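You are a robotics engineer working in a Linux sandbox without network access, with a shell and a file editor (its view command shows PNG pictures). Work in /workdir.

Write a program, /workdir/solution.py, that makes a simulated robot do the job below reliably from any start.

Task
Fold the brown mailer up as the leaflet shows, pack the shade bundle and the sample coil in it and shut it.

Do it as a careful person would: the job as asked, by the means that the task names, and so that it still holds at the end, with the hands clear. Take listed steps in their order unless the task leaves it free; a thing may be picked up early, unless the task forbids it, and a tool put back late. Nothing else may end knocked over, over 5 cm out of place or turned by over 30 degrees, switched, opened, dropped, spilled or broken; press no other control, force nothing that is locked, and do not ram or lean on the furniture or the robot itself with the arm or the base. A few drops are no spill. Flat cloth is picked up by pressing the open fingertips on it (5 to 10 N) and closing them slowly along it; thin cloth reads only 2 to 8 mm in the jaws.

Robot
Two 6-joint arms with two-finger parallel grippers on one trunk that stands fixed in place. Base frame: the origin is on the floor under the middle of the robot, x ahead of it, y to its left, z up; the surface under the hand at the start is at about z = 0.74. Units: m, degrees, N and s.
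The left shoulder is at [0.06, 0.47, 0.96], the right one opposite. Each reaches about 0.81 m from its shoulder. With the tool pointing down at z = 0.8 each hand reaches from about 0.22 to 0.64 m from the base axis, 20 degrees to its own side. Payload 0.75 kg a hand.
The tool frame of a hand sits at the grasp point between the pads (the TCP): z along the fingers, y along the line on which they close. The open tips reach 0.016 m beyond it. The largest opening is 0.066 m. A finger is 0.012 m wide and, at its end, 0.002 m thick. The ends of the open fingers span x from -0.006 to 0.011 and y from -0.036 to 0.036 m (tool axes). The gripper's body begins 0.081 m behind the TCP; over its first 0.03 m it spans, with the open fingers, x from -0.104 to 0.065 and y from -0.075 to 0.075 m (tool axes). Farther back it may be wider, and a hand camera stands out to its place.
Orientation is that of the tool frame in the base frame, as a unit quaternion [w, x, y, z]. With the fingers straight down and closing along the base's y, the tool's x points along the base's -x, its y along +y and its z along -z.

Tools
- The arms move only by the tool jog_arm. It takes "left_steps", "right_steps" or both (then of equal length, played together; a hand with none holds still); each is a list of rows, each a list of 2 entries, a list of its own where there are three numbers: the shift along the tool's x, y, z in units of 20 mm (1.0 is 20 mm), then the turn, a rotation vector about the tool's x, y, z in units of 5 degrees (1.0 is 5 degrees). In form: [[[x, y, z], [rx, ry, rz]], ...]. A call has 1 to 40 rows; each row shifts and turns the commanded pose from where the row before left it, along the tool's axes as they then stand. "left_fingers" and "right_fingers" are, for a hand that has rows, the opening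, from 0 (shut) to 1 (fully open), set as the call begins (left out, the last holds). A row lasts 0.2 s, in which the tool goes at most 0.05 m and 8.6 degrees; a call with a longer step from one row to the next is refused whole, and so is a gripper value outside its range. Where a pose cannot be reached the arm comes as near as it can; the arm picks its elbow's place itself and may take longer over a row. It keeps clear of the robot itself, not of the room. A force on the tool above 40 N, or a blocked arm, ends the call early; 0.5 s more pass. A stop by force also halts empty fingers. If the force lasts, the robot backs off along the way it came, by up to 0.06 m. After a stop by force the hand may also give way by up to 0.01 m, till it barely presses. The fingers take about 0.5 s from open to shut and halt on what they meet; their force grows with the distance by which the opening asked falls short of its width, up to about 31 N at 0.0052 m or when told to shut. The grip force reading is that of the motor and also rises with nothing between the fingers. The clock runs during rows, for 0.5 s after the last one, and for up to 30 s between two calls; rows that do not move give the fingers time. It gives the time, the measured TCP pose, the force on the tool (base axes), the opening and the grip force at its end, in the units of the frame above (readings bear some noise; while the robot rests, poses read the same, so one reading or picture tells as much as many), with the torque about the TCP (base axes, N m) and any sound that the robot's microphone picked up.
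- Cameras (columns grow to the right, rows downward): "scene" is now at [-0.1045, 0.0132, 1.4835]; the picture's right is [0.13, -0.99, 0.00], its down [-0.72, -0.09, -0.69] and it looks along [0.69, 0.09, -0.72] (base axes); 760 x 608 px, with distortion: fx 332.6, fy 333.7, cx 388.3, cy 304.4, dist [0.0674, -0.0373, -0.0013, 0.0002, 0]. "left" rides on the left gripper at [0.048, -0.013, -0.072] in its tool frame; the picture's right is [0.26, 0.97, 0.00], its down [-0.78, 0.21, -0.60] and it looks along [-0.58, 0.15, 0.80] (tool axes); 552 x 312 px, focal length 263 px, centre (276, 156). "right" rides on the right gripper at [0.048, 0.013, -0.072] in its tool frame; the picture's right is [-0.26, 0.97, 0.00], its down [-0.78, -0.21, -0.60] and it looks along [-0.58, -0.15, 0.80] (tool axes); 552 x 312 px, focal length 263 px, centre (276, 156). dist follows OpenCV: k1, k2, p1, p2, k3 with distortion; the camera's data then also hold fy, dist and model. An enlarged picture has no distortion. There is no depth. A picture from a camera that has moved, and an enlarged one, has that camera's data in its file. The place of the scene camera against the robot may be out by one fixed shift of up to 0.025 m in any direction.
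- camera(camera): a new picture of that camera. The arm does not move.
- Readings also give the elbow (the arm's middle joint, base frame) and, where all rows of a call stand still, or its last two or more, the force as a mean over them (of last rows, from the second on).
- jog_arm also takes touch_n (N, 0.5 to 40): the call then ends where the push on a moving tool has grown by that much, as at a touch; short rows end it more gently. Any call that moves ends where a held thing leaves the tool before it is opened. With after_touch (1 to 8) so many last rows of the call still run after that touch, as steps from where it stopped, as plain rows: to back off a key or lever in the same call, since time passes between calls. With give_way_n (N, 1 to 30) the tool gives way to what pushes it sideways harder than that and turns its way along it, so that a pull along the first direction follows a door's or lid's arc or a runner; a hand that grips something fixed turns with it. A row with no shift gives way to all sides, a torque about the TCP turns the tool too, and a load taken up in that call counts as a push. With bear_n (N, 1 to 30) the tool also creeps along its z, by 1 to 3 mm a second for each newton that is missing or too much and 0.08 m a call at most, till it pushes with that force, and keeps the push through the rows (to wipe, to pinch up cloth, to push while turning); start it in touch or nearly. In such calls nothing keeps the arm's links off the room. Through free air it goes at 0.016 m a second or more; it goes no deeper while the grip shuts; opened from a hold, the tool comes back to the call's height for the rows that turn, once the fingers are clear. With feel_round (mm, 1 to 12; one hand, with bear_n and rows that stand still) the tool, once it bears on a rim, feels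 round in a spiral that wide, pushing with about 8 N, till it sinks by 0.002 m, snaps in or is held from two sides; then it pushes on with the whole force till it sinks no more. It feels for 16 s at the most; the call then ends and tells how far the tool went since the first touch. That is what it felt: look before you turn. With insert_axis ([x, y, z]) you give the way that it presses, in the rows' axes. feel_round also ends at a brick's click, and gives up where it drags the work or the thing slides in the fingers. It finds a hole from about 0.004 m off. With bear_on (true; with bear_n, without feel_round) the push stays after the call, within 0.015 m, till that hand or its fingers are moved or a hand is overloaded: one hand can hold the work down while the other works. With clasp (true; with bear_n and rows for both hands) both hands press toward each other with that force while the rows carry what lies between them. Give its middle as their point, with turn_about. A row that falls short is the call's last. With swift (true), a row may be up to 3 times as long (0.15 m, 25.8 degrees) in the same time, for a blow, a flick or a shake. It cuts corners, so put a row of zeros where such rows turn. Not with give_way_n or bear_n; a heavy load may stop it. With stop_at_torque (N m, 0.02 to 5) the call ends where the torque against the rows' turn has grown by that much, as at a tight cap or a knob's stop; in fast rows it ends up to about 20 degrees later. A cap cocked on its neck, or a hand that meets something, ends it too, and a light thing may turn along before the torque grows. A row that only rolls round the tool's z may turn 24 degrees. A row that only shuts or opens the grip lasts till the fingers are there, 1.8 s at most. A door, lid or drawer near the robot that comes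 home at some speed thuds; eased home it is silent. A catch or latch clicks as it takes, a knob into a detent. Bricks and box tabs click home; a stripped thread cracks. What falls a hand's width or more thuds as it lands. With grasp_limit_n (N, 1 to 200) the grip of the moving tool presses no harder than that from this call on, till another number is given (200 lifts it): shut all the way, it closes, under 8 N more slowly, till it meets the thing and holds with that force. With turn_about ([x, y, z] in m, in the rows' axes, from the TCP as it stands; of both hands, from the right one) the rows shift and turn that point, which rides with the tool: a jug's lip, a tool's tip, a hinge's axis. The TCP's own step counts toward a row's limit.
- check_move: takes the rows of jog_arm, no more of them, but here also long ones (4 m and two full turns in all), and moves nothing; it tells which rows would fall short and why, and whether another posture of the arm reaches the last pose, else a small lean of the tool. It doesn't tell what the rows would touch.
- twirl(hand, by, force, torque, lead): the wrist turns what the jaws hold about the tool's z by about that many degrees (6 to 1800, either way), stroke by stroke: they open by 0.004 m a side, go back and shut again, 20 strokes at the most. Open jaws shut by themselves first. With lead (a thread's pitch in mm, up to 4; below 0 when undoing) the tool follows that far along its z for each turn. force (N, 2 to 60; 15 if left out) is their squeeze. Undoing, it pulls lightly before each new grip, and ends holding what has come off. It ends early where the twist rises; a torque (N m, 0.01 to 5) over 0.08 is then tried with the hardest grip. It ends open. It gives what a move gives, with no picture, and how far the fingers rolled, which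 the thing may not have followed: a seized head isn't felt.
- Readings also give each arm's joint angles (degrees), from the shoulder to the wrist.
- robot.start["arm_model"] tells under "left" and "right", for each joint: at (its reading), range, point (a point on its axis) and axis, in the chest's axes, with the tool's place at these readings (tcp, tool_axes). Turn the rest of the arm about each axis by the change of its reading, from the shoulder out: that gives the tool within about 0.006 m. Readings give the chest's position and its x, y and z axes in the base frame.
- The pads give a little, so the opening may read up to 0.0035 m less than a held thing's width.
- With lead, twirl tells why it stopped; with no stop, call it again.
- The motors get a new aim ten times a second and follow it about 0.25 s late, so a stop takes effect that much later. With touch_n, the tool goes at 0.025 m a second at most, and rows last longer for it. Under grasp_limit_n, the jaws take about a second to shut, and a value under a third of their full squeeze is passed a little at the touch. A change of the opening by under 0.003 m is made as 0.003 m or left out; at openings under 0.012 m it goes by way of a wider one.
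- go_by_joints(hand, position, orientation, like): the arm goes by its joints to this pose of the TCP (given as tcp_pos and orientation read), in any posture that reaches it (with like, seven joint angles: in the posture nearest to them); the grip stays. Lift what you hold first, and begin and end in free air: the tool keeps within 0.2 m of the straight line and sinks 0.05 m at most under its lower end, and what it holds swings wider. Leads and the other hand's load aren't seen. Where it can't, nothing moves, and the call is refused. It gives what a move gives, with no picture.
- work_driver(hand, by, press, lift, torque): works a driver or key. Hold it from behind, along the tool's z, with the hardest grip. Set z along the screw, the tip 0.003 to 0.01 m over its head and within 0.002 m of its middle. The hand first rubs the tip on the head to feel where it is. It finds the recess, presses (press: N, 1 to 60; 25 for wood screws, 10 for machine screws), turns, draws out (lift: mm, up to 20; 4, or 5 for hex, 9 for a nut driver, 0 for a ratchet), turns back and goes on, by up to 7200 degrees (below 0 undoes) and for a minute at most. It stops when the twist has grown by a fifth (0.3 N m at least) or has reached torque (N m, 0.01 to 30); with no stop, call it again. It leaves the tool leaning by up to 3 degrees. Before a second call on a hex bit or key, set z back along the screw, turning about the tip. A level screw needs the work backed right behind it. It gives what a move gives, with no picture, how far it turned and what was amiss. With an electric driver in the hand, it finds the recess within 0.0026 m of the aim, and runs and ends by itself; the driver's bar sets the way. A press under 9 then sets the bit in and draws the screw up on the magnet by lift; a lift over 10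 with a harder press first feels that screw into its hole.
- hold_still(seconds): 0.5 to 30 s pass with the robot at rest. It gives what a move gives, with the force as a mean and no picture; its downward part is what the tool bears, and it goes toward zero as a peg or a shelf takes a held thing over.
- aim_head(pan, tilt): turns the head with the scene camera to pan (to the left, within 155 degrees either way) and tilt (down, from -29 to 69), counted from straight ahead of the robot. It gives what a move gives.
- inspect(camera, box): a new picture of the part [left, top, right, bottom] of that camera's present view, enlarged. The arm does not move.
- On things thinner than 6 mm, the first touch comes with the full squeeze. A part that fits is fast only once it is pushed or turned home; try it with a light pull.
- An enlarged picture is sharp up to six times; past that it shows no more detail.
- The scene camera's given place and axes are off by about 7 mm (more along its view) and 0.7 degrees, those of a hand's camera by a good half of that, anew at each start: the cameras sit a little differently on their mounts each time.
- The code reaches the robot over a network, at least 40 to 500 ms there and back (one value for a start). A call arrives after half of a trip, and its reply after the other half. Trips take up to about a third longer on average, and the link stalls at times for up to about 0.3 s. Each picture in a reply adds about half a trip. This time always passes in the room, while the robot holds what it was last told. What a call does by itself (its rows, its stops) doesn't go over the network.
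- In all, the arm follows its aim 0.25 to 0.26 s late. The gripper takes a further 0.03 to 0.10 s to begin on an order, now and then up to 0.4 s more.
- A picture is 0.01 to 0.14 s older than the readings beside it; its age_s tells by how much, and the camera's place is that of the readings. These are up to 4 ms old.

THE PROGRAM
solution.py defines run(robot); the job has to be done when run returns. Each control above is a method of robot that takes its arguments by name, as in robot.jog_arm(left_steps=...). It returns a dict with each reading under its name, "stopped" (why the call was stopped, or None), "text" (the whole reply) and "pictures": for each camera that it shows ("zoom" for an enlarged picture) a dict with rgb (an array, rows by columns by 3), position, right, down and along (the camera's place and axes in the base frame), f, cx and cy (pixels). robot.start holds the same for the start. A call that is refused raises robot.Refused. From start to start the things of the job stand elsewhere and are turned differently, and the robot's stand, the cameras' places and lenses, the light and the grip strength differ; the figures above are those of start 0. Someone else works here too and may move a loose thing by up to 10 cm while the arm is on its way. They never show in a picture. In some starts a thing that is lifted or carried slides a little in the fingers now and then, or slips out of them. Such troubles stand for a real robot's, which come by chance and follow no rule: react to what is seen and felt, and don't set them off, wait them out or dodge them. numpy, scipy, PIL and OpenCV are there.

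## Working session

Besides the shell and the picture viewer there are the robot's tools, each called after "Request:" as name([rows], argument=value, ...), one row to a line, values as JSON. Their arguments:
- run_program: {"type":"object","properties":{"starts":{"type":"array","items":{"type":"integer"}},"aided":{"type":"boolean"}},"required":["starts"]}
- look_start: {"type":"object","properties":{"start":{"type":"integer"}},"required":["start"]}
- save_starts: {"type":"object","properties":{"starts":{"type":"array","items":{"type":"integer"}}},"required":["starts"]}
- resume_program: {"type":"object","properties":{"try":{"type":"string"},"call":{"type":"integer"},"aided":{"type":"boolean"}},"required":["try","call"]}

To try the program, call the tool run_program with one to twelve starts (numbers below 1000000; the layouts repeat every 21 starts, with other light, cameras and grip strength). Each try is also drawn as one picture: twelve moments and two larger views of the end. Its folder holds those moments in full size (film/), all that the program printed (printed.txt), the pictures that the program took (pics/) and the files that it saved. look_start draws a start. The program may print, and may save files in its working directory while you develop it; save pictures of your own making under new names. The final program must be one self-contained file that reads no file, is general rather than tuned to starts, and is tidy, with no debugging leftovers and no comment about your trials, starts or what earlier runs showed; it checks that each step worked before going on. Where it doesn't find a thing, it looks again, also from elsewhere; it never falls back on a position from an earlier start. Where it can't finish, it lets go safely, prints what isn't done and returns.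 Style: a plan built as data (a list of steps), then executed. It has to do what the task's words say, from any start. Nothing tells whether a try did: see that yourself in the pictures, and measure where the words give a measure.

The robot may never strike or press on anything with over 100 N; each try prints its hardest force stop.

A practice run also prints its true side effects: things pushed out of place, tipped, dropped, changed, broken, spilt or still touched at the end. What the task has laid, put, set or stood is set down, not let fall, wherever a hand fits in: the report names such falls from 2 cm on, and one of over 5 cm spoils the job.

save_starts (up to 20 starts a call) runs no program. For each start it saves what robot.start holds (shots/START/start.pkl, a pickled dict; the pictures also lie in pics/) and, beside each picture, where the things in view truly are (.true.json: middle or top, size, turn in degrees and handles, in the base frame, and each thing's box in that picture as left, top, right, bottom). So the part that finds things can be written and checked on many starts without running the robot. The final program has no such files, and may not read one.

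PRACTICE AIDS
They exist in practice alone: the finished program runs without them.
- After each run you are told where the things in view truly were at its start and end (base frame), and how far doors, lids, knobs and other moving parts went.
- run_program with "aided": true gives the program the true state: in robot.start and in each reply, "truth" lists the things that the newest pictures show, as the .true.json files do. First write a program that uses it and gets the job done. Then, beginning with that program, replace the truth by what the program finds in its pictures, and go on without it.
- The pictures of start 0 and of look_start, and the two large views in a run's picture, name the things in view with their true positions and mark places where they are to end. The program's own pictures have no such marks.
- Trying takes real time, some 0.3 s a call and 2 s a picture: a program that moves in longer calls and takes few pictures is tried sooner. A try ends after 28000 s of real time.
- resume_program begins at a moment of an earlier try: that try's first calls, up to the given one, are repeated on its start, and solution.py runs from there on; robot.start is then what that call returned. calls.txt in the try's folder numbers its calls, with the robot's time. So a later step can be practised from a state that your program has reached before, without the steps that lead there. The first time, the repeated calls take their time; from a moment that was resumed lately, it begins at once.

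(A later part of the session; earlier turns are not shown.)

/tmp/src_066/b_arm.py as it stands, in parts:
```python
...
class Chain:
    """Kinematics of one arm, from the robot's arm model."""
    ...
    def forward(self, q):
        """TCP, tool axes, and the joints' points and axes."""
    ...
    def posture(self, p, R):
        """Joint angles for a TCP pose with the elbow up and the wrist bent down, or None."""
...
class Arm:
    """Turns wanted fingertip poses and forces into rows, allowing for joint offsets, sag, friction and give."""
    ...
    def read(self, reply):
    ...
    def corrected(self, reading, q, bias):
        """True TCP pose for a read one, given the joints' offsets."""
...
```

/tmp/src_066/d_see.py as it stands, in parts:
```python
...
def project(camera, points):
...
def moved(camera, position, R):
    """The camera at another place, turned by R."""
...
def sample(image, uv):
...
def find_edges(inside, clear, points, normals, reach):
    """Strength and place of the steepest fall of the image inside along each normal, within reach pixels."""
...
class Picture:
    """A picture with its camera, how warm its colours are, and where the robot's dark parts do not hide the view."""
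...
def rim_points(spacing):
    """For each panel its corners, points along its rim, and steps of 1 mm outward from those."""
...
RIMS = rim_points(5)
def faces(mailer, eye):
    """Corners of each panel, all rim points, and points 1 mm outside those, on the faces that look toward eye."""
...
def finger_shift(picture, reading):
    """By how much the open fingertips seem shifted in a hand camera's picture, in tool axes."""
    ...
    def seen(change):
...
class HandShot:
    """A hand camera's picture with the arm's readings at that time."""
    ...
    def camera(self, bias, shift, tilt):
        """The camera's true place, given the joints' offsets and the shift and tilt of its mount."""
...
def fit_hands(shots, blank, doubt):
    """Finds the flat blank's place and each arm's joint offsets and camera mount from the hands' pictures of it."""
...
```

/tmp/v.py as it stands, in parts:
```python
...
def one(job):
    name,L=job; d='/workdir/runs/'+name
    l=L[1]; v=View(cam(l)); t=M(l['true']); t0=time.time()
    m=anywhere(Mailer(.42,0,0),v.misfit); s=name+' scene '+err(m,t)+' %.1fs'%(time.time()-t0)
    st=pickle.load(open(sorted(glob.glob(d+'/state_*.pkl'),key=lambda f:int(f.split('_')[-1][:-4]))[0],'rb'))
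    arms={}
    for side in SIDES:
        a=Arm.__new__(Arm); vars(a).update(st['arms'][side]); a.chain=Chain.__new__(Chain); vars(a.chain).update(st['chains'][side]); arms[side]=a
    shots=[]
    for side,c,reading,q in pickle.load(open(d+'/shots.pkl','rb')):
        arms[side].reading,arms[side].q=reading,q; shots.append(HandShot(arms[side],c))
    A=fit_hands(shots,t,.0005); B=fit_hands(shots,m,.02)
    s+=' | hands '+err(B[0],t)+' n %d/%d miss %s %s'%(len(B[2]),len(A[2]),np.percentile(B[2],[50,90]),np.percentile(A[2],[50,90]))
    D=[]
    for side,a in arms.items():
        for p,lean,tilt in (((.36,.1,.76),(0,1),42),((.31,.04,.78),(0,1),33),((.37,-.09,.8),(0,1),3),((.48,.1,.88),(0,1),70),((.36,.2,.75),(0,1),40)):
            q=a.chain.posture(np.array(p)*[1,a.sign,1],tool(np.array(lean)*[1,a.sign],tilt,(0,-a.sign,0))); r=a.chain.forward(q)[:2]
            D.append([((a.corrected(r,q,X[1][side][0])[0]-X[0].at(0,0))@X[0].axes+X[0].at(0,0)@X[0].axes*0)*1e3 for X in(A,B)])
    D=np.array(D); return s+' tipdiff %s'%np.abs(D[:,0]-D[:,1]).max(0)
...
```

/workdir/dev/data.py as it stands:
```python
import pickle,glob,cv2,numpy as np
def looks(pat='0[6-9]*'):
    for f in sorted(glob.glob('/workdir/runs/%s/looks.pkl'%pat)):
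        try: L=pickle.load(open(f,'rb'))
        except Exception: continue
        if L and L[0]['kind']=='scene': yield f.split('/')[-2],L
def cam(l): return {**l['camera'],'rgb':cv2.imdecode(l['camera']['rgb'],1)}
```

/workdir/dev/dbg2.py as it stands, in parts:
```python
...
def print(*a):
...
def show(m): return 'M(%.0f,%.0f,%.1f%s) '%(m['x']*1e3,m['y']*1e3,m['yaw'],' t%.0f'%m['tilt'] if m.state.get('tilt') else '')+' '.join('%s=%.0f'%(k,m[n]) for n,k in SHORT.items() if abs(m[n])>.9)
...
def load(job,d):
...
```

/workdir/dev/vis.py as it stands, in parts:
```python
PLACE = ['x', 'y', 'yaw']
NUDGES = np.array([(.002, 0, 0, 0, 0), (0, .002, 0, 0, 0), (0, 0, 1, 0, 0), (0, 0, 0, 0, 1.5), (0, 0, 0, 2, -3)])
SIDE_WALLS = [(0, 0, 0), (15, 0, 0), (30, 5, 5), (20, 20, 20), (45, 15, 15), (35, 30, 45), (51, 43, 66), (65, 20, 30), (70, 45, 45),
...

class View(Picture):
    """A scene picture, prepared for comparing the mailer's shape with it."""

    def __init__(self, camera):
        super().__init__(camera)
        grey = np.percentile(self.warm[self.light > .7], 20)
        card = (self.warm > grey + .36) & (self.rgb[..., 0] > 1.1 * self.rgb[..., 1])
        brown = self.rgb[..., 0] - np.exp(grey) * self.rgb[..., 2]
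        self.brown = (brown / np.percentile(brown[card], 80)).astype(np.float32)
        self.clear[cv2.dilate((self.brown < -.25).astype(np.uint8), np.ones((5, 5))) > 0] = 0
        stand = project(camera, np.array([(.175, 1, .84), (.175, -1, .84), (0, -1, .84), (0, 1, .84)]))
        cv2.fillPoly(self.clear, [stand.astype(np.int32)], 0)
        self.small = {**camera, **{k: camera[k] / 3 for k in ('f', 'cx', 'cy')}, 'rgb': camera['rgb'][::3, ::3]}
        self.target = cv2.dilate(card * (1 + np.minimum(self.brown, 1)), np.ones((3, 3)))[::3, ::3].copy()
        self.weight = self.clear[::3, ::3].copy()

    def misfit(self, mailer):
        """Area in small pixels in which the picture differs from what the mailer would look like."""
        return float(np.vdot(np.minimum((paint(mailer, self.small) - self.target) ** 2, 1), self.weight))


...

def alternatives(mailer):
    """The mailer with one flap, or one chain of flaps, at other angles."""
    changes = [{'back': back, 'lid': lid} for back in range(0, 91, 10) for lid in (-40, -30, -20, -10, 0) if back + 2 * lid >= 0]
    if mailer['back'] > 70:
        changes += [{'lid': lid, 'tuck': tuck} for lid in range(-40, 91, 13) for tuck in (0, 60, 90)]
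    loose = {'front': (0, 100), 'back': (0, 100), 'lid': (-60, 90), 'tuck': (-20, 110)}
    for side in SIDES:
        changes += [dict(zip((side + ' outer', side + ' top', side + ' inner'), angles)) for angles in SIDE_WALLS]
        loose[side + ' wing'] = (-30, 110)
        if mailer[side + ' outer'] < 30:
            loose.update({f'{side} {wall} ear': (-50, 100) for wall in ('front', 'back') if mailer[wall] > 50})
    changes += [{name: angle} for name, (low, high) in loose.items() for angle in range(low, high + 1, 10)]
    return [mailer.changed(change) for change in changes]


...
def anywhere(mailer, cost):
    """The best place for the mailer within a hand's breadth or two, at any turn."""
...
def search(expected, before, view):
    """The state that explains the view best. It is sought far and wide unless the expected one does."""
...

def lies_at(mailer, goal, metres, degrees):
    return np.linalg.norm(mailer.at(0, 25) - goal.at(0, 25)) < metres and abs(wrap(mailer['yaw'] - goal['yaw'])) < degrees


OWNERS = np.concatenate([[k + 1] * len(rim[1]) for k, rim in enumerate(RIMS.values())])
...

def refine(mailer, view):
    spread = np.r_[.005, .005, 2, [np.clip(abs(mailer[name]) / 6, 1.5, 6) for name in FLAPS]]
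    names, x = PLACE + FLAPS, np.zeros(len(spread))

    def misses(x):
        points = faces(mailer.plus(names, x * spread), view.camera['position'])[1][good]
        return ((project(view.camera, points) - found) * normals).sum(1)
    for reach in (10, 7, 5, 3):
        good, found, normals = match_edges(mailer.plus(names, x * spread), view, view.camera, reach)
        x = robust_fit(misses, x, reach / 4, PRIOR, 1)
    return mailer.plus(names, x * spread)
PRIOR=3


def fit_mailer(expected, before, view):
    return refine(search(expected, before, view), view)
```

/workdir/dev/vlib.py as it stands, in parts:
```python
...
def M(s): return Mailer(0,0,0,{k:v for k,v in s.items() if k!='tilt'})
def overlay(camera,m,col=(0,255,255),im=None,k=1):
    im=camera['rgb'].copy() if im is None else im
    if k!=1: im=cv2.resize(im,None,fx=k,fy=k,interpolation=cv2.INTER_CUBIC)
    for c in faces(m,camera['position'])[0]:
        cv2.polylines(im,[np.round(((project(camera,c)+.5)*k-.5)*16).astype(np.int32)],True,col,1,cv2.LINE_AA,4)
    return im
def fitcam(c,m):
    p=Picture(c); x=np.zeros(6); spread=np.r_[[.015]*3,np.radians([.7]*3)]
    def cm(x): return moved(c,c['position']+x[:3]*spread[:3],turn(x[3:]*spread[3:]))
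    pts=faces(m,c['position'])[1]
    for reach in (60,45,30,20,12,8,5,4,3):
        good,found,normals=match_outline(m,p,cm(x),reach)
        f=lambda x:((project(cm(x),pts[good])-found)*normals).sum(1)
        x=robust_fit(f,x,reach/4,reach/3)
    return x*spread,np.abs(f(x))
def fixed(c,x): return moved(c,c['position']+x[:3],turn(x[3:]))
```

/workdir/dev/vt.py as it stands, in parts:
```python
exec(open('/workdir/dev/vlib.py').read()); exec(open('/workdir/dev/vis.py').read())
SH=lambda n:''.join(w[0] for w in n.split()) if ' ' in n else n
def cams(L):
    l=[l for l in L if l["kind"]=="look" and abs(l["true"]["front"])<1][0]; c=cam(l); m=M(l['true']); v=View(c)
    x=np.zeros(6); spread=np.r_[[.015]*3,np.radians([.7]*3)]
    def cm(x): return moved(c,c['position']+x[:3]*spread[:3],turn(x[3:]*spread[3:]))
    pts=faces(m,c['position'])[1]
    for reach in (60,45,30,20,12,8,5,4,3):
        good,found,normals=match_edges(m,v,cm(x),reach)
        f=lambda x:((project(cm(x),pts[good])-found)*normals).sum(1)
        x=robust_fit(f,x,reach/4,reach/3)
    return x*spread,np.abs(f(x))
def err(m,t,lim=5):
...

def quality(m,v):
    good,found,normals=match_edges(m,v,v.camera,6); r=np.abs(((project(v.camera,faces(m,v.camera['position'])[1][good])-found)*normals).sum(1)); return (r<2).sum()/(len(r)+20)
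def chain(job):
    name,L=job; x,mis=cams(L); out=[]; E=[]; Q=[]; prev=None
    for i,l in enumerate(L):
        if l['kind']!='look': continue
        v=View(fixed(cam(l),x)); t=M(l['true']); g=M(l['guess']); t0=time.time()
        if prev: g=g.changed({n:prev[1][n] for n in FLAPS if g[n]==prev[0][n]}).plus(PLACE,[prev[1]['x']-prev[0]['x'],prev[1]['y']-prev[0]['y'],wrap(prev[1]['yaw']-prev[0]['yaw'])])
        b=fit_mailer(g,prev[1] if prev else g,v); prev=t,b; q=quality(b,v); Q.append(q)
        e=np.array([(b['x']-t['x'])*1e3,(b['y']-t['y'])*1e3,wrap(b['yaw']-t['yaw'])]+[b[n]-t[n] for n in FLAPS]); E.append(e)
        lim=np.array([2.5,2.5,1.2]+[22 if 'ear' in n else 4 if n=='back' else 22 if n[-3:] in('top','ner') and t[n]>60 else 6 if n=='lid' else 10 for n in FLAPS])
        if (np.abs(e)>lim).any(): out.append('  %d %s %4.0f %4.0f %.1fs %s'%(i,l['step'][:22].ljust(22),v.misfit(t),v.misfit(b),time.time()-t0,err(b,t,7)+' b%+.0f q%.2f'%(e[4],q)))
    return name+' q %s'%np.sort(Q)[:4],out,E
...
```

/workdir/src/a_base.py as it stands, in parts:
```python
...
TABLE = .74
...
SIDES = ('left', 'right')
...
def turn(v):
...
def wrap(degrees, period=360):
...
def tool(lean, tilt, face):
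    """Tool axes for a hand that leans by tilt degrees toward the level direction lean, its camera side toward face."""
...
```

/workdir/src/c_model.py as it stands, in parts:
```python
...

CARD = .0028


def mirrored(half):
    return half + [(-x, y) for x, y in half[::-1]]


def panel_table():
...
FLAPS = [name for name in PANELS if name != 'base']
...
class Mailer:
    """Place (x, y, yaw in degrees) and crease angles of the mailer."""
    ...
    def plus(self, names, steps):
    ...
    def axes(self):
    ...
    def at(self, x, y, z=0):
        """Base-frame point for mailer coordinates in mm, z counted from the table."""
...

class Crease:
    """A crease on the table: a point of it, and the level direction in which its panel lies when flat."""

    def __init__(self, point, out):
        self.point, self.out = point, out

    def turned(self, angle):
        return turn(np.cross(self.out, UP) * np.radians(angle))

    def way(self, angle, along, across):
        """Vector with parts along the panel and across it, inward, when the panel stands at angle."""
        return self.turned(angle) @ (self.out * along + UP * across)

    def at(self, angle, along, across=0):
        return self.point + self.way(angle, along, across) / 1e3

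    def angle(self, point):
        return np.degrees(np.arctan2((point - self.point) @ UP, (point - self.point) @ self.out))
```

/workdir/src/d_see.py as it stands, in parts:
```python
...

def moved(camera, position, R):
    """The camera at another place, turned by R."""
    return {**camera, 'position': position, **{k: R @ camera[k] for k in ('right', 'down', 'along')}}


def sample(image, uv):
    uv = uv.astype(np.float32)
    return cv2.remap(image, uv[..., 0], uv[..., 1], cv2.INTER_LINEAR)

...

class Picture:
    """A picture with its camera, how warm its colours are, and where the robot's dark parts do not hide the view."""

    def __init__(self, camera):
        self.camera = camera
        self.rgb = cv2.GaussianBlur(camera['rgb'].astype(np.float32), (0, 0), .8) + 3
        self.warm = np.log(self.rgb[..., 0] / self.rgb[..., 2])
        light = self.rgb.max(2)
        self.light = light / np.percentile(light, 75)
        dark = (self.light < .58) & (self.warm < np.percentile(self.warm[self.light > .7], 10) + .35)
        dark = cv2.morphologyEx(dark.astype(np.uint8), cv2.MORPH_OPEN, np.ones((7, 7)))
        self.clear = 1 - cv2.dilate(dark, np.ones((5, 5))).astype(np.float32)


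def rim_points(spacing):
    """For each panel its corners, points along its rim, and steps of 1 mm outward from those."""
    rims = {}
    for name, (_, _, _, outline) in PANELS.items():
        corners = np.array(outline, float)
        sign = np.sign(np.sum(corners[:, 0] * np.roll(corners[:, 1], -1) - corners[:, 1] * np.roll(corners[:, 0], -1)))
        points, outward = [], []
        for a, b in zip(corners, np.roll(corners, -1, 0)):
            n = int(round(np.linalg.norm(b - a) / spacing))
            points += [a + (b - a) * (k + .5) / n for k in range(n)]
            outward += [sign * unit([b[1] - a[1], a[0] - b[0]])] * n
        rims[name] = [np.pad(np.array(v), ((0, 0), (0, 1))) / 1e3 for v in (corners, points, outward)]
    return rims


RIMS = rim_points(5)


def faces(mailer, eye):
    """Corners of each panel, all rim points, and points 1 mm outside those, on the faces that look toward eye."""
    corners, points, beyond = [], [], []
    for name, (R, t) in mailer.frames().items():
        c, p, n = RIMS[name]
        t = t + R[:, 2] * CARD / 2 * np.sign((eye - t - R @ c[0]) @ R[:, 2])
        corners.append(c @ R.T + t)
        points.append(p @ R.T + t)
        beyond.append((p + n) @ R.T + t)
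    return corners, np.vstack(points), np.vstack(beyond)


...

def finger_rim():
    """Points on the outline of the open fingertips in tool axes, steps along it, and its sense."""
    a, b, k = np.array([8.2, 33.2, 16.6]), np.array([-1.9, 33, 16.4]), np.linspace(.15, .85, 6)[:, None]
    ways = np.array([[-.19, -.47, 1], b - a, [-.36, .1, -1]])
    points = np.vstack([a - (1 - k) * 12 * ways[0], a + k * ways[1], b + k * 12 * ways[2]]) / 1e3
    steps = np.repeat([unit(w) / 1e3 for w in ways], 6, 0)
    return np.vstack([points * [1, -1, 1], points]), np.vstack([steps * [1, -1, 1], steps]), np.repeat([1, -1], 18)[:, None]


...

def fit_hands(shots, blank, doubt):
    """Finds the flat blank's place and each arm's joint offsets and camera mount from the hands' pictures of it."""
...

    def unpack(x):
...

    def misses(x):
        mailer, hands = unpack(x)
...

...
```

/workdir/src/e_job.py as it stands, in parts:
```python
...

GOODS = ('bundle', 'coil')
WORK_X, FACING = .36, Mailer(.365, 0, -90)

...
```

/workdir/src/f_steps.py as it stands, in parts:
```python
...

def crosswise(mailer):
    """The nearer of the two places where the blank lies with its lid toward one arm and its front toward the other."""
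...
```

```bash
cd /workdir && kill -- -$(cat /tmp/bash_jobs.1000/3a9fd4d6d006/pid); sed -i 's/^for s in Pool(2).*/for j in looks(sys.argv[1]): print(one(j),flush=True)/' /tmp/v.py; export OMP_NUM_THREADS=1; (timeout 500 python3 /tmp/v.py '0[67]*' > /tmp/o1 2>&1 &  timeout 500 python3 /tmp/v.py '08*' > /tmp/o2 2>&1; wait); cat /tmp/o1 /tmp/o2
```

```text
Traceback (most recent call last):
  File "/tmp/v.py", line 22, in <module>
    for j in looks(sys.argv[1]): print(one(j),flush=True)
                                       ~~~^^^
  File "/tmp/v.py", line 19, in one
    q=a.chain.posture(np.array(p)*[1,a.sign,1],tool(np.array(lean)*[1,a.sign],tilt,(0,-a.sign,0))); r=a.chain.forward(q)[:2]
                                                                                                      ~~~~~~~~~~~~~~~^^^
  File "/workdir/src/b_arm.py", line 25, in forward
    for point, axis, step in zip(self.points, self.axes, turn(self.axes * (q - self.zero)[:, None])):
                                                                           ~~^~~~~~~~~~~
TypeError: unsupported operand type(s) for -: 'NoneType' and 'float'
Traceback (most recent call last):
  File "/tmp/v.py", line 22, in <module>
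    for j in looks(sys.argv[1]): print(one(j),flush=True)
                                       ~~~^^^
  File "/tmp/v.py", line 19, in one
    q=a.chain.posture(np.array(p)*[1,a.sign,1],tool(np.array(lean)*[1,a.sign],tilt,(0,-a.sign,0))); r=a.chain.forward(q)[:2]
                                                                                                      ~~~~~~~~~~~~~~~^^^
  File "/workdir/src/b_arm.py", line 25, in forward
    for point, axis, step in zip(self.points, self.axes, turn(self.axes * (q - self.zero)[:, None])):
                                                                           ~~^~~~~~~~~~~
TypeError: unsupported operand type(s) for -: 'NoneType' and 'float'
```

```bash
cd /workdir && sed -i 's/((.48,.1,.88),(0,1),70),//' /tmp/v.py; export OMP_NUM_THREADS=1; (timeout 500 python3 /tmp/v.py '0[67]*' > /tmp/o1 2>&1 &  timeout 500 python3 /tmp/v.py '08*' > /tmp/o2 2>&1; wait); cat /tmp/o1 /tmp/o2
```

```text
Traceback (most recent call last):
  File "/tmp/v.py", line 22, in <module>
    for j in looks(sys.argv[1]): print(one(j),flush=True)
                                       ~~~^^^
  File "/tmp/v.py", line 19, in one
    q=a.chain.posture(np.array(p)*[1,a.sign,1],tool(np.array(lean)*[1,a.sign],tilt,(0,-a.sign,0))); r=a.chain.forward(q)[:2]
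                                                                                                      ~~~~~~~~~~~~~~~^^^
  File "/workdir/src/b_arm.py", line 25, in forward
    for point, axis, step in zip(self.points, self.axes, turn(self.axes * (q - self.zero)[:, None])):
                                                                           ~~^~~~~~~~~~~
TypeError: unsupported operand type(s) for -: 'NoneType' and 'float'
Traceback (most recent call last):
  File "/tmp/v.py", line 22, in <module>
    for j in looks(sys.argv[1]): print(one(j),flush=True)
                                       ~~~^^^
  File "/tmp/v.py", line 19, in one
    q=a.chain.posture(np.array(p)*[1,a.sign,1],tool(np.array(lean)*[1,a.sign],tilt,(0,-a.sign,0))); r=a.chain.forward(q)[:2]
                                                                                                      ~~~~~~~~~~~~~~~^^^
  File "/workdir/src/b_arm.py", line 25, in forward
    for point, axis, step in zip(self.points, self.axes, turn(self.axes * (q - self.zero)[:, None])):
                                                                           ~~^~~~~~~~~~~
TypeError: unsupported operand type(s) for -: 'NoneType' and 'float'
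```

```bash
cd /workdir && sed -i 's/((.37,-.09,.8),(0,1),3)/((.37,.09,.8),(0,1),3)/' /tmp/v.py; export OMP_NUM_THREADS=1; (timeout 500 python3 /tmp/v.py '0[67]*' > /tmp/o1 2>&1 &  timeout 500 python3 /tmp/v.py '08*' > /tmp/o2 2>&1; wait); cat /tmp/o1 /tmp/o2
```

```text
067_start1 scene -24.0   3.0  -1.0  1.6s | hands   2.5   1.9   0.5  n 1146/1145 miss [0.32 1.  ] [0.38 1.21] tipdiff [1.19 0.99 0.29]
067_start3 scene -24.0  -1.0   0.0  1.9s | hands  -1.2  -5.5  -1.1  n 1137/1136 miss [0.3 1.2] [0.49 1.43] tipdiff [1.46 1.88 0.59]
067_start4 scene  -2.0  -5.0   0.4  1.8s | hands   0.6   1.2  -0.0  n 1105/1101 miss [0.38 1.2 ] [0.4  1.19] tipdiff [0.54 0.7  0.17]
071_start0 scene -35.0   9.0   0.0  1.7s | hands   4.5  10.4   0.6  n 930/942 miss [0.41 1.17] [0.61 1.96] tipdiff [3.2  1.62 1.29]
071_start5 scene -18.0   3.0   0.5  1.7s | hands  -3.8   4.5   0.5  n 1063/1059 miss [0.32 1.  ] [0.39 1.32] tipdiff [1.43 0.88 0.23]
071_start6 scene -21.0  18.0   0.0  1.4s | hands  -5.5  -3.1  -0.2  n 723/725 miss [0.48 1.52] [0.59 1.79] tipdiff [1.51 1.5  0.78]
071_start8 scene -26.0  -6.0   0.0  1.8s | hands   2.9   4.8   0.6  n 1043/1042 miss [0.47 1.23] [0.47 1.9 ] tipdiff [1.89 1.44 1.02]
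076_start10 scene -19.0   2.0  -0.9  1.8s | hands  -7.5  -0.3  -0.1  n 950/944 miss [0.35 1.25] [0.46 1.66] tipdiff [1.02 2.36 0.97]
076_start11 scene  -1.0  -7.0  -0.4  1.8s | hands  -8.4  -0.8  -0.2  n 1005/1005 miss [0.35 1.03] [0.51 1.5 ] tipdiff [1.5  0.98 0.73]
076_start12 scene -29.0  -3.0   0.0  1.7s | hands  -3.0  -1.7   0.3  n 1095/1094 miss [0.33 1.09] [0.4  1.23] tipdiff [1.52 1.58 0.49]
076_start9 scene -33.0  -1.0   0.0  1.5s | hands   1.2  -3.8  -0.6  n 1003/995 miss [0.34 1.09] [0.44 1.38] tipdiff [0.77 1.11 0.49]
080_start10 scene -21.0   4.0  -0.9  1.9s | hands  -7.3  -0.1  -0.1  n 948/947 miss [0.34 1.25] [0.43 1.65] tipdiff [1.04 2.52 0.94]
080_start11 scene  -1.0  -7.0  -0.4  1.8s | hands  -7.7  -0.4  -0.1  n 997/1010 miss [0.39 1.03] [0.47 1.51] tipdiff [1.54 0.93 0.66]
080_start12 scene -29.0  -5.0  -1.0  1.8s | hands  -3.2  -1.4   0.3  n 1092/1090 miss [0.32 1.09] [0.41 1.25] tipdiff [1.48 1.68 0.42]
080_start9 scene -35.0  -1.0   0.0  1.8s | hands   1.3  -3.2  -0.6  n 994/994 miss [0.37 1.04] [0.44 1.31] tipdiff [0.94 1.26 0.47]
085_start13 scene -22.0   9.0   0.0  1.9s | hands   4.1   0.1  -0.8  n 1043/1046 miss [0.39 1.14] [0.57 1.82] tipdiff [1.5  2.94 0.48]
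085_start14 scene -22.0  -3.0  -1.9  1.8s | hands  -4.1  -2.8  -0.4  n 982/979 miss [0.36 1.2 ] [0.43 1.28] tipdiff [1.23 0.95 0.64]
085_start15 scene  -1.0  -4.0  -1.0  2.0s | hands   3.8   1.2   0.2  n 754/754 miss [0.37 1.31] [0.4  1.27] tipdiff [1.16 0.74 0.42]
085_start16 scene -38.0   3.0   1.0  1.9s | hands  -3.0  -0.1   0.1  n 951/954 miss [0.4  1.54] [0.43 1.39] tipdiff [1.05 0.5  0.49]
```

```bash
cd /workdir && cat > /tmp/v.py <<'E'
exec(open('/workdir/dev/vlib.py').read())
for name,L in looks():
    prev=None; out=[]
    for i,l in enumerate(L):
        if prev:
            for k,p in l['things'].items():
                if k in prev['things']:
                    d=np.hypot(*np.subtract(p[:2],prev['things'][k][:2]))
                    if d>.003: out.append('%d:%s %s %.0fmm'%(i,l['kind'],k,d*1e3))
        prev=l
    print(name,out)
E
python3 /tmp/v.py; grep -h -i "someone\|slid\|slip" runs/*/report* runs/*/*.txt 2>/dev/null | sort | uniq -c | sort -rn | head; ls runs/085_start14 | head -20
```

```text
067_start1 ['5:find bundle 272mm', '7:look coil 116mm']
067_start3 ['5:find bundle 127mm', '7:look coil 70mm']
067_start4 ['5:find bundle 246mm']
071_start0 ['5:find bundle 97mm', '7:look coil 184mm']
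071_start5 ['5:find bundle 104mm', '7:look coil 128mm', '32:look bundle 395mm', '35:look coil 348mm', '38:look bundle 8mm', '38:look coil 7mm', '39:look bundle 284mm', '39:look coil 252mm', '40:look bundle 288mm', '40:look coil 281mm', '46:look coil 4mm', '49:look bundle 4mm', '49:look coil 14mm', '50:look coil 7mm']
071_start6 ['5:find bundle 55mm', '7:look coil 62mm', '31:look bundle 413mm', '34:look coil 315mm', '35:look bundle 4mm', '35:look coil 4mm', '36:look coil 3mm', '37:look bundle 9mm', '37:look coil 9mm', '38:look bundle 4mm', '38:look coil 4mm', '39:look bundle 4mm', '39:look coil 4mm']
071_start8 ['5:find bundle 187mm', '7:look coil 185mm']
076_start10 ['5:find bundle 168mm', '7:look coil 70mm']
076_start11 ['5:find bundle 157mm', '7:look coil 150mm']
076_start12 ['6:look coil 176mm']
076_start9 ['5:find bundle 175mm', '7:look coil 134mm']
080_start10 ['5:find bundle 167mm', '7:look coil 71mm']
080_start11 ['5:find bundle 156mm', '7:look coil 153mm', '33:look bundle 339mm', '36:look coil 333mm', '37:look bundle 9mm', '37:look coil 9mm', '43:look bundle 7mm', '43:look coil 7mm', '44:look bundle 4mm', '44:look coil 4mm', '45:look bundle 4mm', '45:look coil 4mm']
080_start12 ['6:look coil 174mm']
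080_start9 ['5:find bundle 175mm', '7:look coil 134mm', '33:look bundle 355mm', '36:look coil 367mm', '37:look bundle 12mm', '37:look coil 11mm', '38:look bundle 3mm', '38:look coil 3mm', '42:look bundle 6mm', '42:look coil 6mm', '43:look bundle 3mm']
085_start13 ['5:find bundle 136mm', '29:look bundle 394mm', '32:look bundle 4mm', '32:look coil 400mm', '33:look bundle 11mm', '33:look coil 11mm', '38:look bundle 5mm', '38:look coil 4mm']
085_start14 ['5:find bundle 109mm', '7:look coil 24mm', '31:look bundle 409mm', '34:look coil 325mm', '35:look bundle 10mm', '35:look coil 10mm', '41:look bundle 4mm', '41:look coil 4mm', '42:look bundle 3mm', '42:look coil 3mm']
085_start15 []
085_start16 ['5:find bundle 203mm', '7:look coil 101mm', '31:look bundle 355mm', '34:look coil 411mm', '35:look bundle 8mm', '35:look coil 8mm', '45:look bundle 93mm', '45:look coil 78mm', '46:look bundle 347mm', '46:look coil 371mm']
      2 == slide_blank
      1 arm_model : {'left': {'at': [53.81, 25.92, 0.0, 65.88, 0.02, 89.58, 53.48], 'range': [[-175.0, 175.0], [-104.0, 70.0], [0.0, 0.0], [2.0, 178.0], [-175.0, 175.0], [-105.0, 126.0], [-175.0, 175.0]], 'point': [[0.06, 0.47, -0.048], [0.06, 0.47, 0.0], [0.06, 0.47, 0.0], [0.169, 0.3209, 0.2438], [0.2871, 0.1596, 0.2375], [0.3461, 0.0789, 0.2344], [0.3446, 0.0809, 0.1297]], 'axis': [[0.0, 0.0, -1.0], [0.8071, 0.5904, 0.0], [0.0, 0.0, 0.0], [0.8071, 0.5904, 0.0], [-0.5901, 0.8067, 0.0314], [0.8071, 0.5904, -0.0004], [0.0145, -0.0191, 0.9997]], 'slides': [False, False, False, False, False, False, False], 'tcp': [0.3433, 0.0827, 0.0347], 'tool_axes': [[-0.9999, 0.0048, 0.0138], [0.0051, 0.9998, 0.019], [-0.0137, 0.0191, -0.9997]]}, 'right': {'at': [38.9, 0.68, 0.0, 89.38, -0.03, 91.13, 38.8], 'range': [[-175.0, 175.0], [-104.0, 70.0], [0.0, 0.0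], [2.0, 178.0], [-175.0, 175.0], [-105.0, 126.0], [-175.0, 175.0]], 'point': [[0.06, -0.47, -0.0481], [0.06, -0.47, 0.0], [0.06, -0.47, 0.0], [0.1091, -0.4304, 0.2993], [0.2647, -0.3048, 0.2991], [0.3426, -0.242, 0.299], [0.3409, -0.2434, 0.1943]], 'axis': [[0.0, 0.0, 1.0], [-0.628, 0.7782, 0.0], [0.0, 0.0, 0.0], [-0.628, 0.7782, 0.0], [0.7782, 0.628, -0.0009], [-0.628, 0.7782, -0.0006], [-0.0158, -0.0135, -0.9998]], 'slides': [False, False, False, False, False, False, False], 'tcp': [0.3395, -0.2447, 0.0993], 'tool_axes': [[-0.9999, -0.0008, 0.015], [-0.001, 0.9999, -0.0135], [-0.015, -0.0135, -0.9998]]}}
calls.txt
film
film.png
log.txt
looks.pkl
pics
printed.txt
rec.pkl
shots.pkl
solution.py
state_117.pkl
state_138.pkl
state_147.pkl
state_159.pkl
state_165.pkl
state_182.pkl
state_188.pkl
state_193.pkl
state_225.pkl
state_230.pkl
```

```bash
cd /workdir && cat >> dev/vis.py <<'E'


def on_level(camera, pixels, height):
    """Where the rays through pixels of an undistorted picture meet a level plane."""
    rays = np.c_[(pixels - [camera['cx'], camera['cy']]) / camera['f'], np.ones(len(pixels))] @ [camera[k] for k in ('right', 'down', 'along')]
    return camera['position'][:2] + rays[:, :2] * ((height - camera['position'][2]) / np.minimum(rays[:, 2], -.05))[:, None]


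def locate(camera, name, floor=TABLE):
    """Middle and turn of the purple bundle or the teal coil, and whether all of it shows; None if it is not in the picture."""
    picture = Picture(camera)
    rgb = np.log(picture.rgb + 5)
    grey = picture.warm < np.percentile(picture.warm[picture.light > .7], 25)
    red, green, blue = np.moveaxis(rgb - np.median(rgb[grey & (picture.light > .7)], 0), 2, 0)
    mask = (blue - green > .3) & (red - green > .12) if name == 'bundle' else (green - red > .4) & (green - blue > -.15)
    mask = cv2.morphologyEx(mask.astype(np.uint8), cv2.MORPH_OPEN, np.ones((3, 3)))
    height, size = {'bundle': (.017, (.041, .11)), 'coil': (.009, (.054, .06))}[name]
    points = on_level(camera, np.argwhere(mask)[:, ::-1], floor + height)
    if len(points) < 60:
        return None
    points = points[np.linalg.norm(points - np.median(points, 0), axis=1) < 1.1 * size[1]]
    if len(points) < 60:
        return None
    (x, y), sides, angle = cv2.minAreaRect((points * 1e3).astype(np.float32))
    return x / 1e3, y / 1e3, angle + 90 * (sides[1] > sides[0]), np.sort(sides)
E
cat > /tmp/v.py <<'E'
__name__='x'; exec(open('/workdir/dev/vt.py').read())
R={}
for name,L in looks():
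    x=cams(L)[0]
    for i,l in enumerate(L):
        if l['kind'] in('find','near'):
            c=cam(l) if l['kind']=='near' else fixed(cam(l),x); r=locate(c,l['name']); t=l['things'][l['name']]
            if r is None: print(name,i,'none'); continue
            R.setdefault((l['kind'],l['name']),[]).append([(r[0]-t[0])*1e3,(r[1]-t[1])*1e3,wrap(r[2]-t[2],180),*r[3]])
        if l['kind']=='look' and l['step'].startswith('pack') and 'pack' in L[i-1]['step'] and L[i-1]['kind']=='near':
            n=l['step'].split()[-1]; t=l['things'][n]; r=locate(fixed(cam(l),x),n,TABLE+{'bundle':.0028,'coil':.0198}[n]); R.setdefault(('box',n),[]).append([(r[0]-t[0])*1e3,(r[1]-t[1])*1e3,wrap(r[2]-t[2],180),*r[3]])
for k,v in R.items(): print(k,len(v)); print(np.percentile(v,[0,10,50,90,100],axis=0))
E
python3 /tmp/v.py
```

```text
('find', 'bundle') 26
[[ -4.33   1.1   -0.6   36.93  92.34]
 [ -3.25   1.61  -0.54  37.57 107.33]
 [ -1.42   2.51   0.09  38.76 108.27]
 [  0.29   4.16   0.79  39.51 109.09]
 [  5.75   4.94   0.97  39.88 109.39]]
('near', 'bundle') 23
[[ -2.55  -3.17  -0.93  37.69 105.44]
 [ -2.04  -2.6   -0.51  37.95 106.3 ]
 [ -0.4    0.03   0.19  38.5  107.43]
 [  0.97   2.93   0.7   38.97 108.67]
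 [  1.85   6.56   0.94  39.1  108.99]]
('find', 'coil') 26
[[ -3.36  -3.18 -77.93  51.74  61.08]
 [ -2.08  -2.38 -52.57  52.17  62.25]
 [ -0.02  -1.08   5.09  52.5   63.73]
 [  2.11  -0.26  37.33  52.71  65.18]
 [  3.18   0.36  82.86  52.85  65.54]]
('near', 'coil') 23
[[  0.31  -4.25 -76.1   53.06  55.22]
 [  0.8   -1.78 -58.52  53.37  55.85]
 [  2.18  -0.16 -27.82  53.91  56.3 ]
 [  3.29   2.89  51.99  54.68  56.9 ]
 [  7.47   3.57  63.35  55.76  58.67]]
('box', 'bundle') 7
[[ -2.38  -0.93  -0.65  39.01 106.8 ]
 [ -2.04  -0.61  -0.49  39.06 106.89]
 [ -1.07   0.38  -0.14  39.22 107.22]
 [ -0.74   1.     0.42  39.5  107.39]
 [ -0.61   1.11   0.5   39.52 107.4 ]]
('box', 'coil') 7
[[ 2.59 -0.68 -7.77 50.66 51.78]
 [ 2.76 -0.41 15.35 50.69 52.43]
 [ 3.69  0.24 52.43 51.04 53.84]
 [ 6.14  1.12 76.31 51.66 54.39]
 [ 6.58  1.14 78.47 51.7  54.75]]
```

```bash
cd /workdir && cp -r src /tmp/src_old && python3 - <<'E'
s=open('src/d_see.py').read()
a=s.index("class Picture:"); b=s.index("def rim_points")
s=s[:a]+'''class Picture:
    """A picture with its camera, how brown it is (lit card 1, grey 0), and where neither robot nor goods hide the card."""

    def __init__(self, camera):
        rgb = cv2.GaussianBlur(camera['rgb'].astype(np.float32), (0, 0), .8) + 3
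        self.camera, self.light = camera, rgb.max(2) / np.percentile(rgb.max(2), 75)
        lit = rgb[self.light > .7]
        grey = np.median(lit[np.argsort(lit[:, 0] / lit[:, 2])[:len(lit) // 4]], 0)
        self.red, self.green, self.blue = np.moveaxis(rgb / grey, 2, 0)
        self.card = (self.red > 1.45 * self.blue) & (self.red > 1.1 * self.green)
        brown = self.red - self.blue
        self.brown = brown / np.float32(np.percentile(brown[self.card], 80) if self.card.any() else 1)
        dark = cv2.morphologyEx(((self.light < .58) & (self.red < 1.42 * self.blue)).astype(np.uint8), cv2.MORPH_OPEN, np.ones((7, 7)))
        self.clear = 1 - cv2.dilate(dark | (self.brown < -.25), np.ones((5, 5))).astype(np.float32)


class View(Picture):
    """A scene picture, with a small copy for comparing the mailer's shape with it. The robot's stand hides its lower part."""

    def __init__(self, camera):
        super().__init__(camera)
        stand = project(camera, np.array([(.175, 1, .84), (.175, -1, .84), (0, -1, .84), (0, 1, .84)]))
        cv2.fillPoly(self.clear, [stand.astype(np.int32)], 0)
        self.small = {**camera, **{k: camera[k] / 3 for k in ('f', 'cx', 'cy')}, 'rgb': camera['rgb'][::3, ::3]}
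        self.target = cv2.dilate(self.card * (1 + np.minimum(self.brown, 1)), np.ones((3, 3)))[::3, ::3].copy()
        self.weight = self.clear[::3, ::3].copy()

    def misfit(self, mailer):
        """Area in small pixels in which the picture differs from what the mailer would look like."""
        return float(np.vdot(np.minimum((paint(mailer, self.small) - self.target) ** 2, 1), self.weight))


'''+s[b:]
s=s.replace("RIMS = rim_points(5)\n","RIMS = rim_points(5)\nOWNERS = np.concatenate([[k + 1] * len(rim[1]) for k, rim in enumerate(RIMS.values())])\n")
a=s.index("def faces("); b=s.index("def finger_rim")
s=s[:a]+'''def rims(mailer, eye):
    """All rim points, and points 1 mm outside those, on the faces that look toward eye."""
    points, beyond = [], []
    for (corners, own, outward), (R, t) in zip(RIMS.values(), mailer.frames().values()):
        t = t + R[:, 2] * CARD / 2 * np.sign((eye - t - R @ corners[0]) @ R[:, 2])
        points.append(own @ R.T + t)
        beyond.append((own + outward) @ R.T + t)
    return np.vstack(points), np.vstack(beyond)


def paint(mailer, camera, numbered=False):
    """The panels drawn from far to near, each with its number, or with a shade between 1 and 2 for its slope."""
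    image, frames = np.zeros(camera['rgb'].shape[:2], np.float32), list(mailer.frames().values())
    corners = [rim[0] @ R.T + t for rim, (R, t) in zip(RIMS.values(), frames)]
    for k in np.argsort([-(c.max(0) + c.min(0)) @ camera['along'] for c in corners]):
        normal = frames[k][0][:, 2] * np.sign((camera['position'] - corners[k][0]) @ frames[k][0][:, 2])
        outline = np.clip(project(camera, corners[k] + normal * CARD / 2), -3e3, 3e3)
        value = k + 1. if numbered else np.interp(normal[2], (-.4, .55), (1.38, 2))
        cv2.fillPoly(image, [np.round(outline * 8).astype(np.int32)], value, shift=3)
    return image


class Edges:
    """The edges of a picture that lie within reach pixels of where rims of the mailer should show."""

    def __init__(self, mailer, picture, camera, reach):
        points, beyond = rims(mailer, camera['position'])
        uv = project(camera, points)
        normals = project(camera, beyond) - uv
        normals /= np.linalg.norm(normals, axis=1)[:, None] + 1e-9
        probes = np.round(uv[:, None] + normals[:, None] * np.array([[-2.5], [2.5]]))
        inner, outer = sample(paint(mailer, camera), probes).T
        shown = (sample(paint(mailer, camera, True), probes)[:, 0] == OWNERS) & ((points - camera['position']) @ camera['along'] > .03)
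        strength, found = find_edges(picture.brown, picture.clear, uv, normals * np.sign(inner - outer + 1e-6)[:, None], reach)
        self.good = shown & (np.abs(inner - outer) > .2) & (strength > .12)
        self.found, self.normals = found[self.good], normals[self.good]

    def misses(self, points, camera):
        """Pixels by which the rim points miss their edges."""
        return ((project(camera, points[self.good]) - self.found) * self.normals).sum(1)


def align(state, pictures, spread, reaches, prior):
    """Fits the mailer's rims to the pictures' edges. state(x) gives the mailer and the pictures' cameras for
    unknowns x, which lie within about spread of zero. Returns x and the share of edges that are met."""
    def misses(z):
        mailer, cameras = state(z * spread)
        points = rims(mailer, cameras[0]['position'])[0]
        return np.concatenate([own.misses(points, camera) for own, camera in zip(edges, cameras)])
    z, unknowns = np.zeros(len(spread)), np.eye(len(spread))
    for reach in reaches:
        mailer, cameras = state(z * spread)
        edges, hold = [Edges(mailer, picture, camera, reach) for picture, camera in zip(pictures, cameras)], max(prior * reach, 3) ** 2
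        r = misses(z)
        J = np.column_stack([(misses(z + step) - r) / 1e-3 for step in unknowns * 1e-3])
        for _ in range(6):
            weighted = J.T / (1 + (4 * r / reach) ** 2)
            step = -np.linalg.solve(weighted @ J + hold * unknowns, weighted @ r + hold * z)
            z, r = z + step, r + J @ step
    mailer, cameras = state(z * spread)
    edges = [Edges(mailer, picture, camera, 6) for picture, camera in zip(pictures, cameras)]
    r = misses(z)
    return z * spread, np.sum(np.abs(r) < 2) / (len(r) + 20)


'''+s[b:]
a=s.index("def fit_hands")
s=s[:a]+'''def fit_hands(shots, blank):
    """Finds the flat blank's place and each arm's joint offsets and camera mount from the hands' pictures of it."""
    shift = {side: np.median([finger_shift(s.picture, s.reading) for s in shots if s.arm.side == side], 0) for side in SIDES}

    def mounts(x):
        return {side: (own[:6], shift[side], own[6:]) for side, own in zip(SIDES, x[3:].reshape(2, 9))}

    def state(x):
        return blank.plus(PLACE, x), [s.camera(*mounts(x)[s.arm.side]) for s in shots]
    spread = np.r_[DOUBT, DOUBT, 150*DOUBT, np.tile(np.radians([1, 1, 1.5, 2, 2, 3.5, .4, .4, .4]), 2)]
    x, met = align(state, [s.picture for s in shots], spread, (60, 60, 45, 30, 20, 12, 8, 5, 4), 1)
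    return blank.plus(PLACE, x), mounts(x), met
DOUBT=.02

def fit_scene_camera(blank, view):
    """Finds by how much the scene camera is shifted and turned from its picture of the blank, whose place is known."""
    spread = np.r_[[.02] * 3, np.radians([.8] * 3)]
    return align(lambda x: (blank, [adjusted(view.camera, x)]), [view], spread, (60, 60, 45, 30, 20, 12, 8, 5, 4, 3), .3)


'''
v=open('dev/vis.py').read()
s+=v[v.index("NUDGES ="):v.index("class View")]+v[v.index("def alternatives"):v.index("def lies_at")]+'''def refine(mailer, view):
    """The state fitted to the view's edges, and the share of them that it meets."""
    spread = np.r_[.005, .005, 2, [np.clip(abs(mailer[name]) / 6, 1.5, 6) for name in FLAPS]]
    x, met = align(lambda x: (mailer.plus(PLACE + FLAPS, x), [view.camera]), [view], spread, (10, 7, 5, 3), 0)
    return mailer.plus(PLACE + FLAPS, x), met


def on_level(camera, pixels, height):
    """Where the rays through pixels of an undistorted picture meet a level plane."""
    rays = np.c_[(pixels - [camera['cx'], camera['cy']]) / camera['f'], np.ones(len(pixels))] @ [camera[k] for k in AXES]
    return camera['position'][:2] + rays[:, :2] * ((height - camera['position'][2]) / np.minimum(rays[:, 2], -.05))[:, None]


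Sighting = namedtuple('Sighting', 'spot yaw whole')


def locate(picture, name, floor=TABLE):
    """Where the purple bundle or the teal coil lies on a floor, and whether all of it shows; None if it is not seen."""
    red, green, blue = picture.red + .03, picture.green + .03, picture.blue + .03
    mask = (blue > 1.35 * green) & (red > 1.13 * green) if name == 'bundle' else (green > 1.5 * red) & (green > .86 * blue)
    mask = cv2.morphologyEx(mask.astype(np.uint8), cv2.MORPH_OPEN, np.ones((3, 3)))
    if mask.sum() < 150:
        return None
    good = GOODS[name]
    points = on_level(picture.camera, np.argwhere(mask)[:, ::-1], floor + good.level)
    middle = points[np.argmin(np.linalg.norm(points - np.median(points, 0), axis=1))]
    points = points[np.linalg.norm(points - middle, axis=1) < 1.15 * good.length]
    (x, y), sides, angle = cv2.minAreaRect((points * 1e3).astype(np.float32))
    whole = (np.sort(sides) / 1e3 > np.multiply(.88, (good.width, good.length))).all()
    return Sighting(np.array([x / 1e3, y / 1e3, floor]), angle + 90 * (sides[1] > sides[0]), whole)


'''
s=s.replace('''def moved(camera, position, R):
    """The camera at another place, turned by R."""
    return {**camera, 'position': position, **{k: R @ camera[k] for k in ('right', 'down', 'along')}}
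''','''def moved(camera, position, R):
    """The camera at another place, turned by R."""
    return {**camera, 'position': position, **{k: R @ camera[k] for k in AXES}}


def adjusted(camera, change):
    return moved(camera, camera['position'] + change[:3], turn(change[3:]))
''')
s=s.replace("seeing\n\n","seeing\n\nAXES = ('right', 'down', 'along')\n\n",1)
open('src/d_see.py','w').write(s)

s=open('src/c_model.py').read()
s=s.replace("CARD = .0028\n","""CARD = .0028
PLACE = ['x', 'y', 'yaw']

# Size, height at which the colour's outline lies, and the floor that a good gets in the mailer: the coil goes on the bundle.
Good = namedtuple('Good', 'width length level floor')
GOODS = {'bundle': Good(.041, .11, .017, CARD), 'coil': Good(.054, .054, .01, CARD + .017)}
""")
f=open('src/f_steps.py').read()
la=f[f.index("def lies_at"):f.index("def crosswise")]
s=s.replace("class Crease:",la+"class Crease:")
open('src/c_model.py','w').write(s); open('src/f_steps.py','w').write(f.replace(la,''))
s=open('src/e_job.py').read().replace("GOODS = ('bundle', 'coil')\n",""); open('src/e_job.py','w').write(s)

s=open('dev/vlib.py').read(); s=s[:s.index("def fitcam")]+"fixed=adjusted\n"
s=s.replace("    for c in faces(m,camera['position'])[0]:","    for c in [r[0]@R.T+t+R[:,2]*.0014*np.sign((camera['position']-t-R@r[0][0])@R[:,2]) for r,(R,t) in zip(RIMS.values(),m.frames().values())]:")
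open('dev/vlib.py','w').write(s)
s=open('dev/vt.py').read().replace("; exec(open('/workdir/dev/vis.py').read())","")
s=s[:s.index("    l=[l for l in L")]+'''    l=[l for l in L if l["kind"]=="look"][0]; return fit_scene_camera(M(l['true']),View(cam(l)))
'''+s[s.index("def err"):s.index("def quality")]+s[s.index("def chain("):]
s=s.replace("b=fit_mailer(g,prev[1] if prev else g,v); prev=t,b; q=quality(b,v);","b,q=refine(search(g,prev[1] if prev else g,v),v); prev=t,(b if q>.68 else t);")
open('dev/vt.py','w').write(s)
E
mv dev/vis.py /tmp/vis_old.py
cat > dev/vh.py <<'E'
__name__='x'; exec(open('/workdir/dev/vt.py').read())
def hand_shots(d):
    st=pickle.load(open(sorted(glob.glob(d+'/state_*.pkl'),key=lambda f:int(f.split('_')[-1][:-4]))[1],'rb')); arms={}
    for side in SIDES:
        a=Arm.__new__(Arm); vars(a).update(st['arms'][side]); a.chain=Chain.__new__(Chain); vars(a.chain).update(st['chains'][side]); arms[side]=a
    shots=[]
    for side,c,reading,q in pickle.load(open(d+'/shots.pkl','rb')):
        arms[side].reading,arms[side].q=reading,q; shots.append(HandShot(arms[side],c))
    return arms,shots
for name,L in looks(sys.argv[1]):
    l=L[1]; v=View(cam(l)); t=M(l['true'])
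    m=anywhere(Mailer(.42,0,0),v.misfit); s=name+' scene '+err(m,t)
    arms,shots=hand_shots('/workdir/runs/'+name); t0=time.time()
    B=fit_hands(shots,m); s+=' | hands '+err(B[0],t)+' met %.2f %.1fs'%(B[2],time.time()-t0)+' cam %.2f'%fit_scene_camera(B[0],View(cam(L[2])))[1]
    D=[]
    for side,a in arms.items():
        for p,lean,tilt in (((.36,.1,.76),(0,1),42),((.31,.04,.78),(0,1),33),((.37,.09,.8),(0,1),3),((.36,.2,.75),(0,1),40)):
            q=a.chain.posture(np.array(p)*[1,a.sign,1],tool(np.array(lean)*[1,a.sign],tilt,(0,-a.sign,0))); r=a.chain.forward(q)[:2]
            D.append(((a.corrected(r,q,B[1][side][0])[0]-B[0].at(0,0))@B[0].axes-(a.corrected(r,q,a.bias)[0]-t.at(0,0))@t.axes)@t.axes.T*1e3)
    print(s,'tipdiff',np.mean(D[:4],0).round(1),np.mean(D[4:],0).round(1),flush=True)
E
export OMP_NUM_THREADS=1; (timeout 500 python3 dev/vh.py '0[67]*' > /tmp/o1 2>&1 &  timeout 500 python3 dev/vh.py '08*' > /tmp/o2 2>&1; wait); cat /tmp/o1 /tmp/o2
```

```text
067_start1 scene -24.0   3.0  -1.0  | hands   0.7   4.2   0.5  met 0.87 1.9s cam 0.94 tipdiff [-0.9  1.   1.1] [-0.2 -0.3  0.2]
067_start3 scene -24.0   5.0   0.0  | hands  -0.8  -5.9  -1.0  met 0.95 1.7s cam 0.93 tipdiff [-1.6  0.2 -0.2] [ 1.   0.7 -0.7]
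067_start4 scene  -2.0  -5.0   0.4  | hands   0.7   1.4   0.0  met 0.93 1.9s cam 0.94 tipdiff [-0.2 -0.3  0.3] [-0.8 -1.3  0.2]
071_start0 scene -35.0   9.0   0.0  | hands   6.1   9.1   0.5  met 0.96 1.9s cam 0.93 tipdiff [-1.9 -0.2  0.6] [-2.2 -2.1 -0.4]
071_start5 scene -18.0   3.0   0.5  | hands  -3.0   4.7   0.6  met 0.91 1.9s cam 0.93 tipdiff [ 0.1 -0.1 -1. ] [-0.3 -0.7 -0.9]
071_start6 scene -21.0  18.0   0.0  | hands  -8.2  -3.0  -0.6  met 0.78 1.9s cam 0.94 tipdiff [-0.2  0.   1.3] [1.4 2.3 1.5]
071_start8 scene -26.0  -6.0   0.0  | hands   3.5   4.0   0.4  met 0.95 1.9s cam 0.93 tipdiff [-1.   0.2  0.4] [-1.6 -1.   0. ]
076_start10 scene -19.0   2.0  -0.9  | hands  -7.7  -0.0  -0.0  met 0.84 2.0s cam 0.93 tipdiff [ 1.5 -0.3  0.7] [1.6 0.3 1.3]
076_start11 scene  -1.0  -7.0  -0.4  | hands  -8.0   0.1   0.1  met 0.90 1.8s cam 0.92 tipdiff [0.9 0.2 0.5] [-0.2 -0.2 -0. ]
076_start12 scene -29.0  -3.0   0.0  | hands  -2.5  -1.5   0.4  met 0.93 1.8s cam 0.94 tipdiff [1.7 0.6 0.8] [-1.2 -0.1  0.6]
076_start9 scene -33.0  -1.0   0.0  | hands   0.3  -3.2  -0.4  met 0.92 1.8s cam 0.94 tipdiff [-0.   0.   0.5] [-0.  -0.8  0.4]
080_start10 scene -21.0   4.0  -0.9  | hands  -8.0  -0.6   0.1  met 0.85 1.9s cam 0.93 tipdiff [ 2.1 -0.7  0.9] [ 1.2 -0.4  1.1]
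080_start11 scene  -1.0  -7.0  -0.4  | hands  -7.1   0.2   0.1  met 0.90 2.0s cam 0.92 tipdiff [ 0.7 -0.2  0.4] [-0.2  0.1  0. ]
080_start12 scene -29.0  -5.0  -1.0  | hands  -2.6  -1.1   0.4  met 0.93 2.0s cam 0.93 tipdiff [1.5 0.7 0.8] [-1.1 -0.3  0.6]
080_start9 scene -35.0  -1.0   0.0  | hands   0.3  -3.0  -0.5  met 0.92 2.0s cam 0.94 tipdiff [-0.4 -0.1  0.4] [ 0.2 -0.6  0.4]
085_start13 scene -22.0   9.0   0.0  | hands   4.4  -0.4  -0.9  met 0.95 2.0s cam 0.92 tipdiff [-2.5  0.3 -0.2] [ 0.4 -0.6  0.4]
085_start14 scene -22.0  -3.0  -1.9  | hands  -7.9  -6.2  -0.9  met 0.84 1.9s cam 0.90 tipdiff [-0.2  0.8  0. ] [0.6 3.7 1.3]
085_start15 scene  -1.0  -4.0  -1.0  | hands   2.5   1.2   0.1  met 0.90 1.9s cam 0.93 tipdiff [-0.1 -1.5 -0.2] [-0.5 -1.  -0.3]
085_start16 scene -38.0   3.0   1.0  | hands  -6.0   2.1   0.6  met 0.84 1.9s cam 0.92 tipdiff [2.  0.4 3.1] [-0.6 -0.9 -0. ]
```

```bash
cd /workdir && cat > /tmp/v.py <<'E'
import sys; sys.argv=['','zzz']; exec(open('/workdir/dev/vh.py').read())
name,L=next(looks('071_start6')); t=M(L[1]['true']); arms,shots=hand_shots('/workdir/runs/'+name)
m,mounts,met=fit_hands(shots,t); ims=[]
for s in shots:
    c=s.camera(*mounts[s.arm.side]); e=Edges(m,s.picture,c,6); r=e.misses(rims(m,c['position'])[0],c)
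    im=np.clip(s.picture.brown*200+20,0,255).astype(np.uint8); im=cv2.cvtColor(im,cv2.COLOR_GRAY2RGB); im[s.picture.clear<1,2]=120
    for p,k in zip(e.found,r): cv2.circle(im,tuple(p.astype(int)),2,(0,255,0) if abs(k)<2 else (255,0,0) if k>0 else (255,255,0),-1)
    ims.append(im)
cv2.imwrite('/tmp/m.png',np.vstack([np.hstack(ims[i:i+3]) for i in range(0,12,3)])[...,::-1])
E
python3 /tmp/v.py
```

```text
(no output)
```

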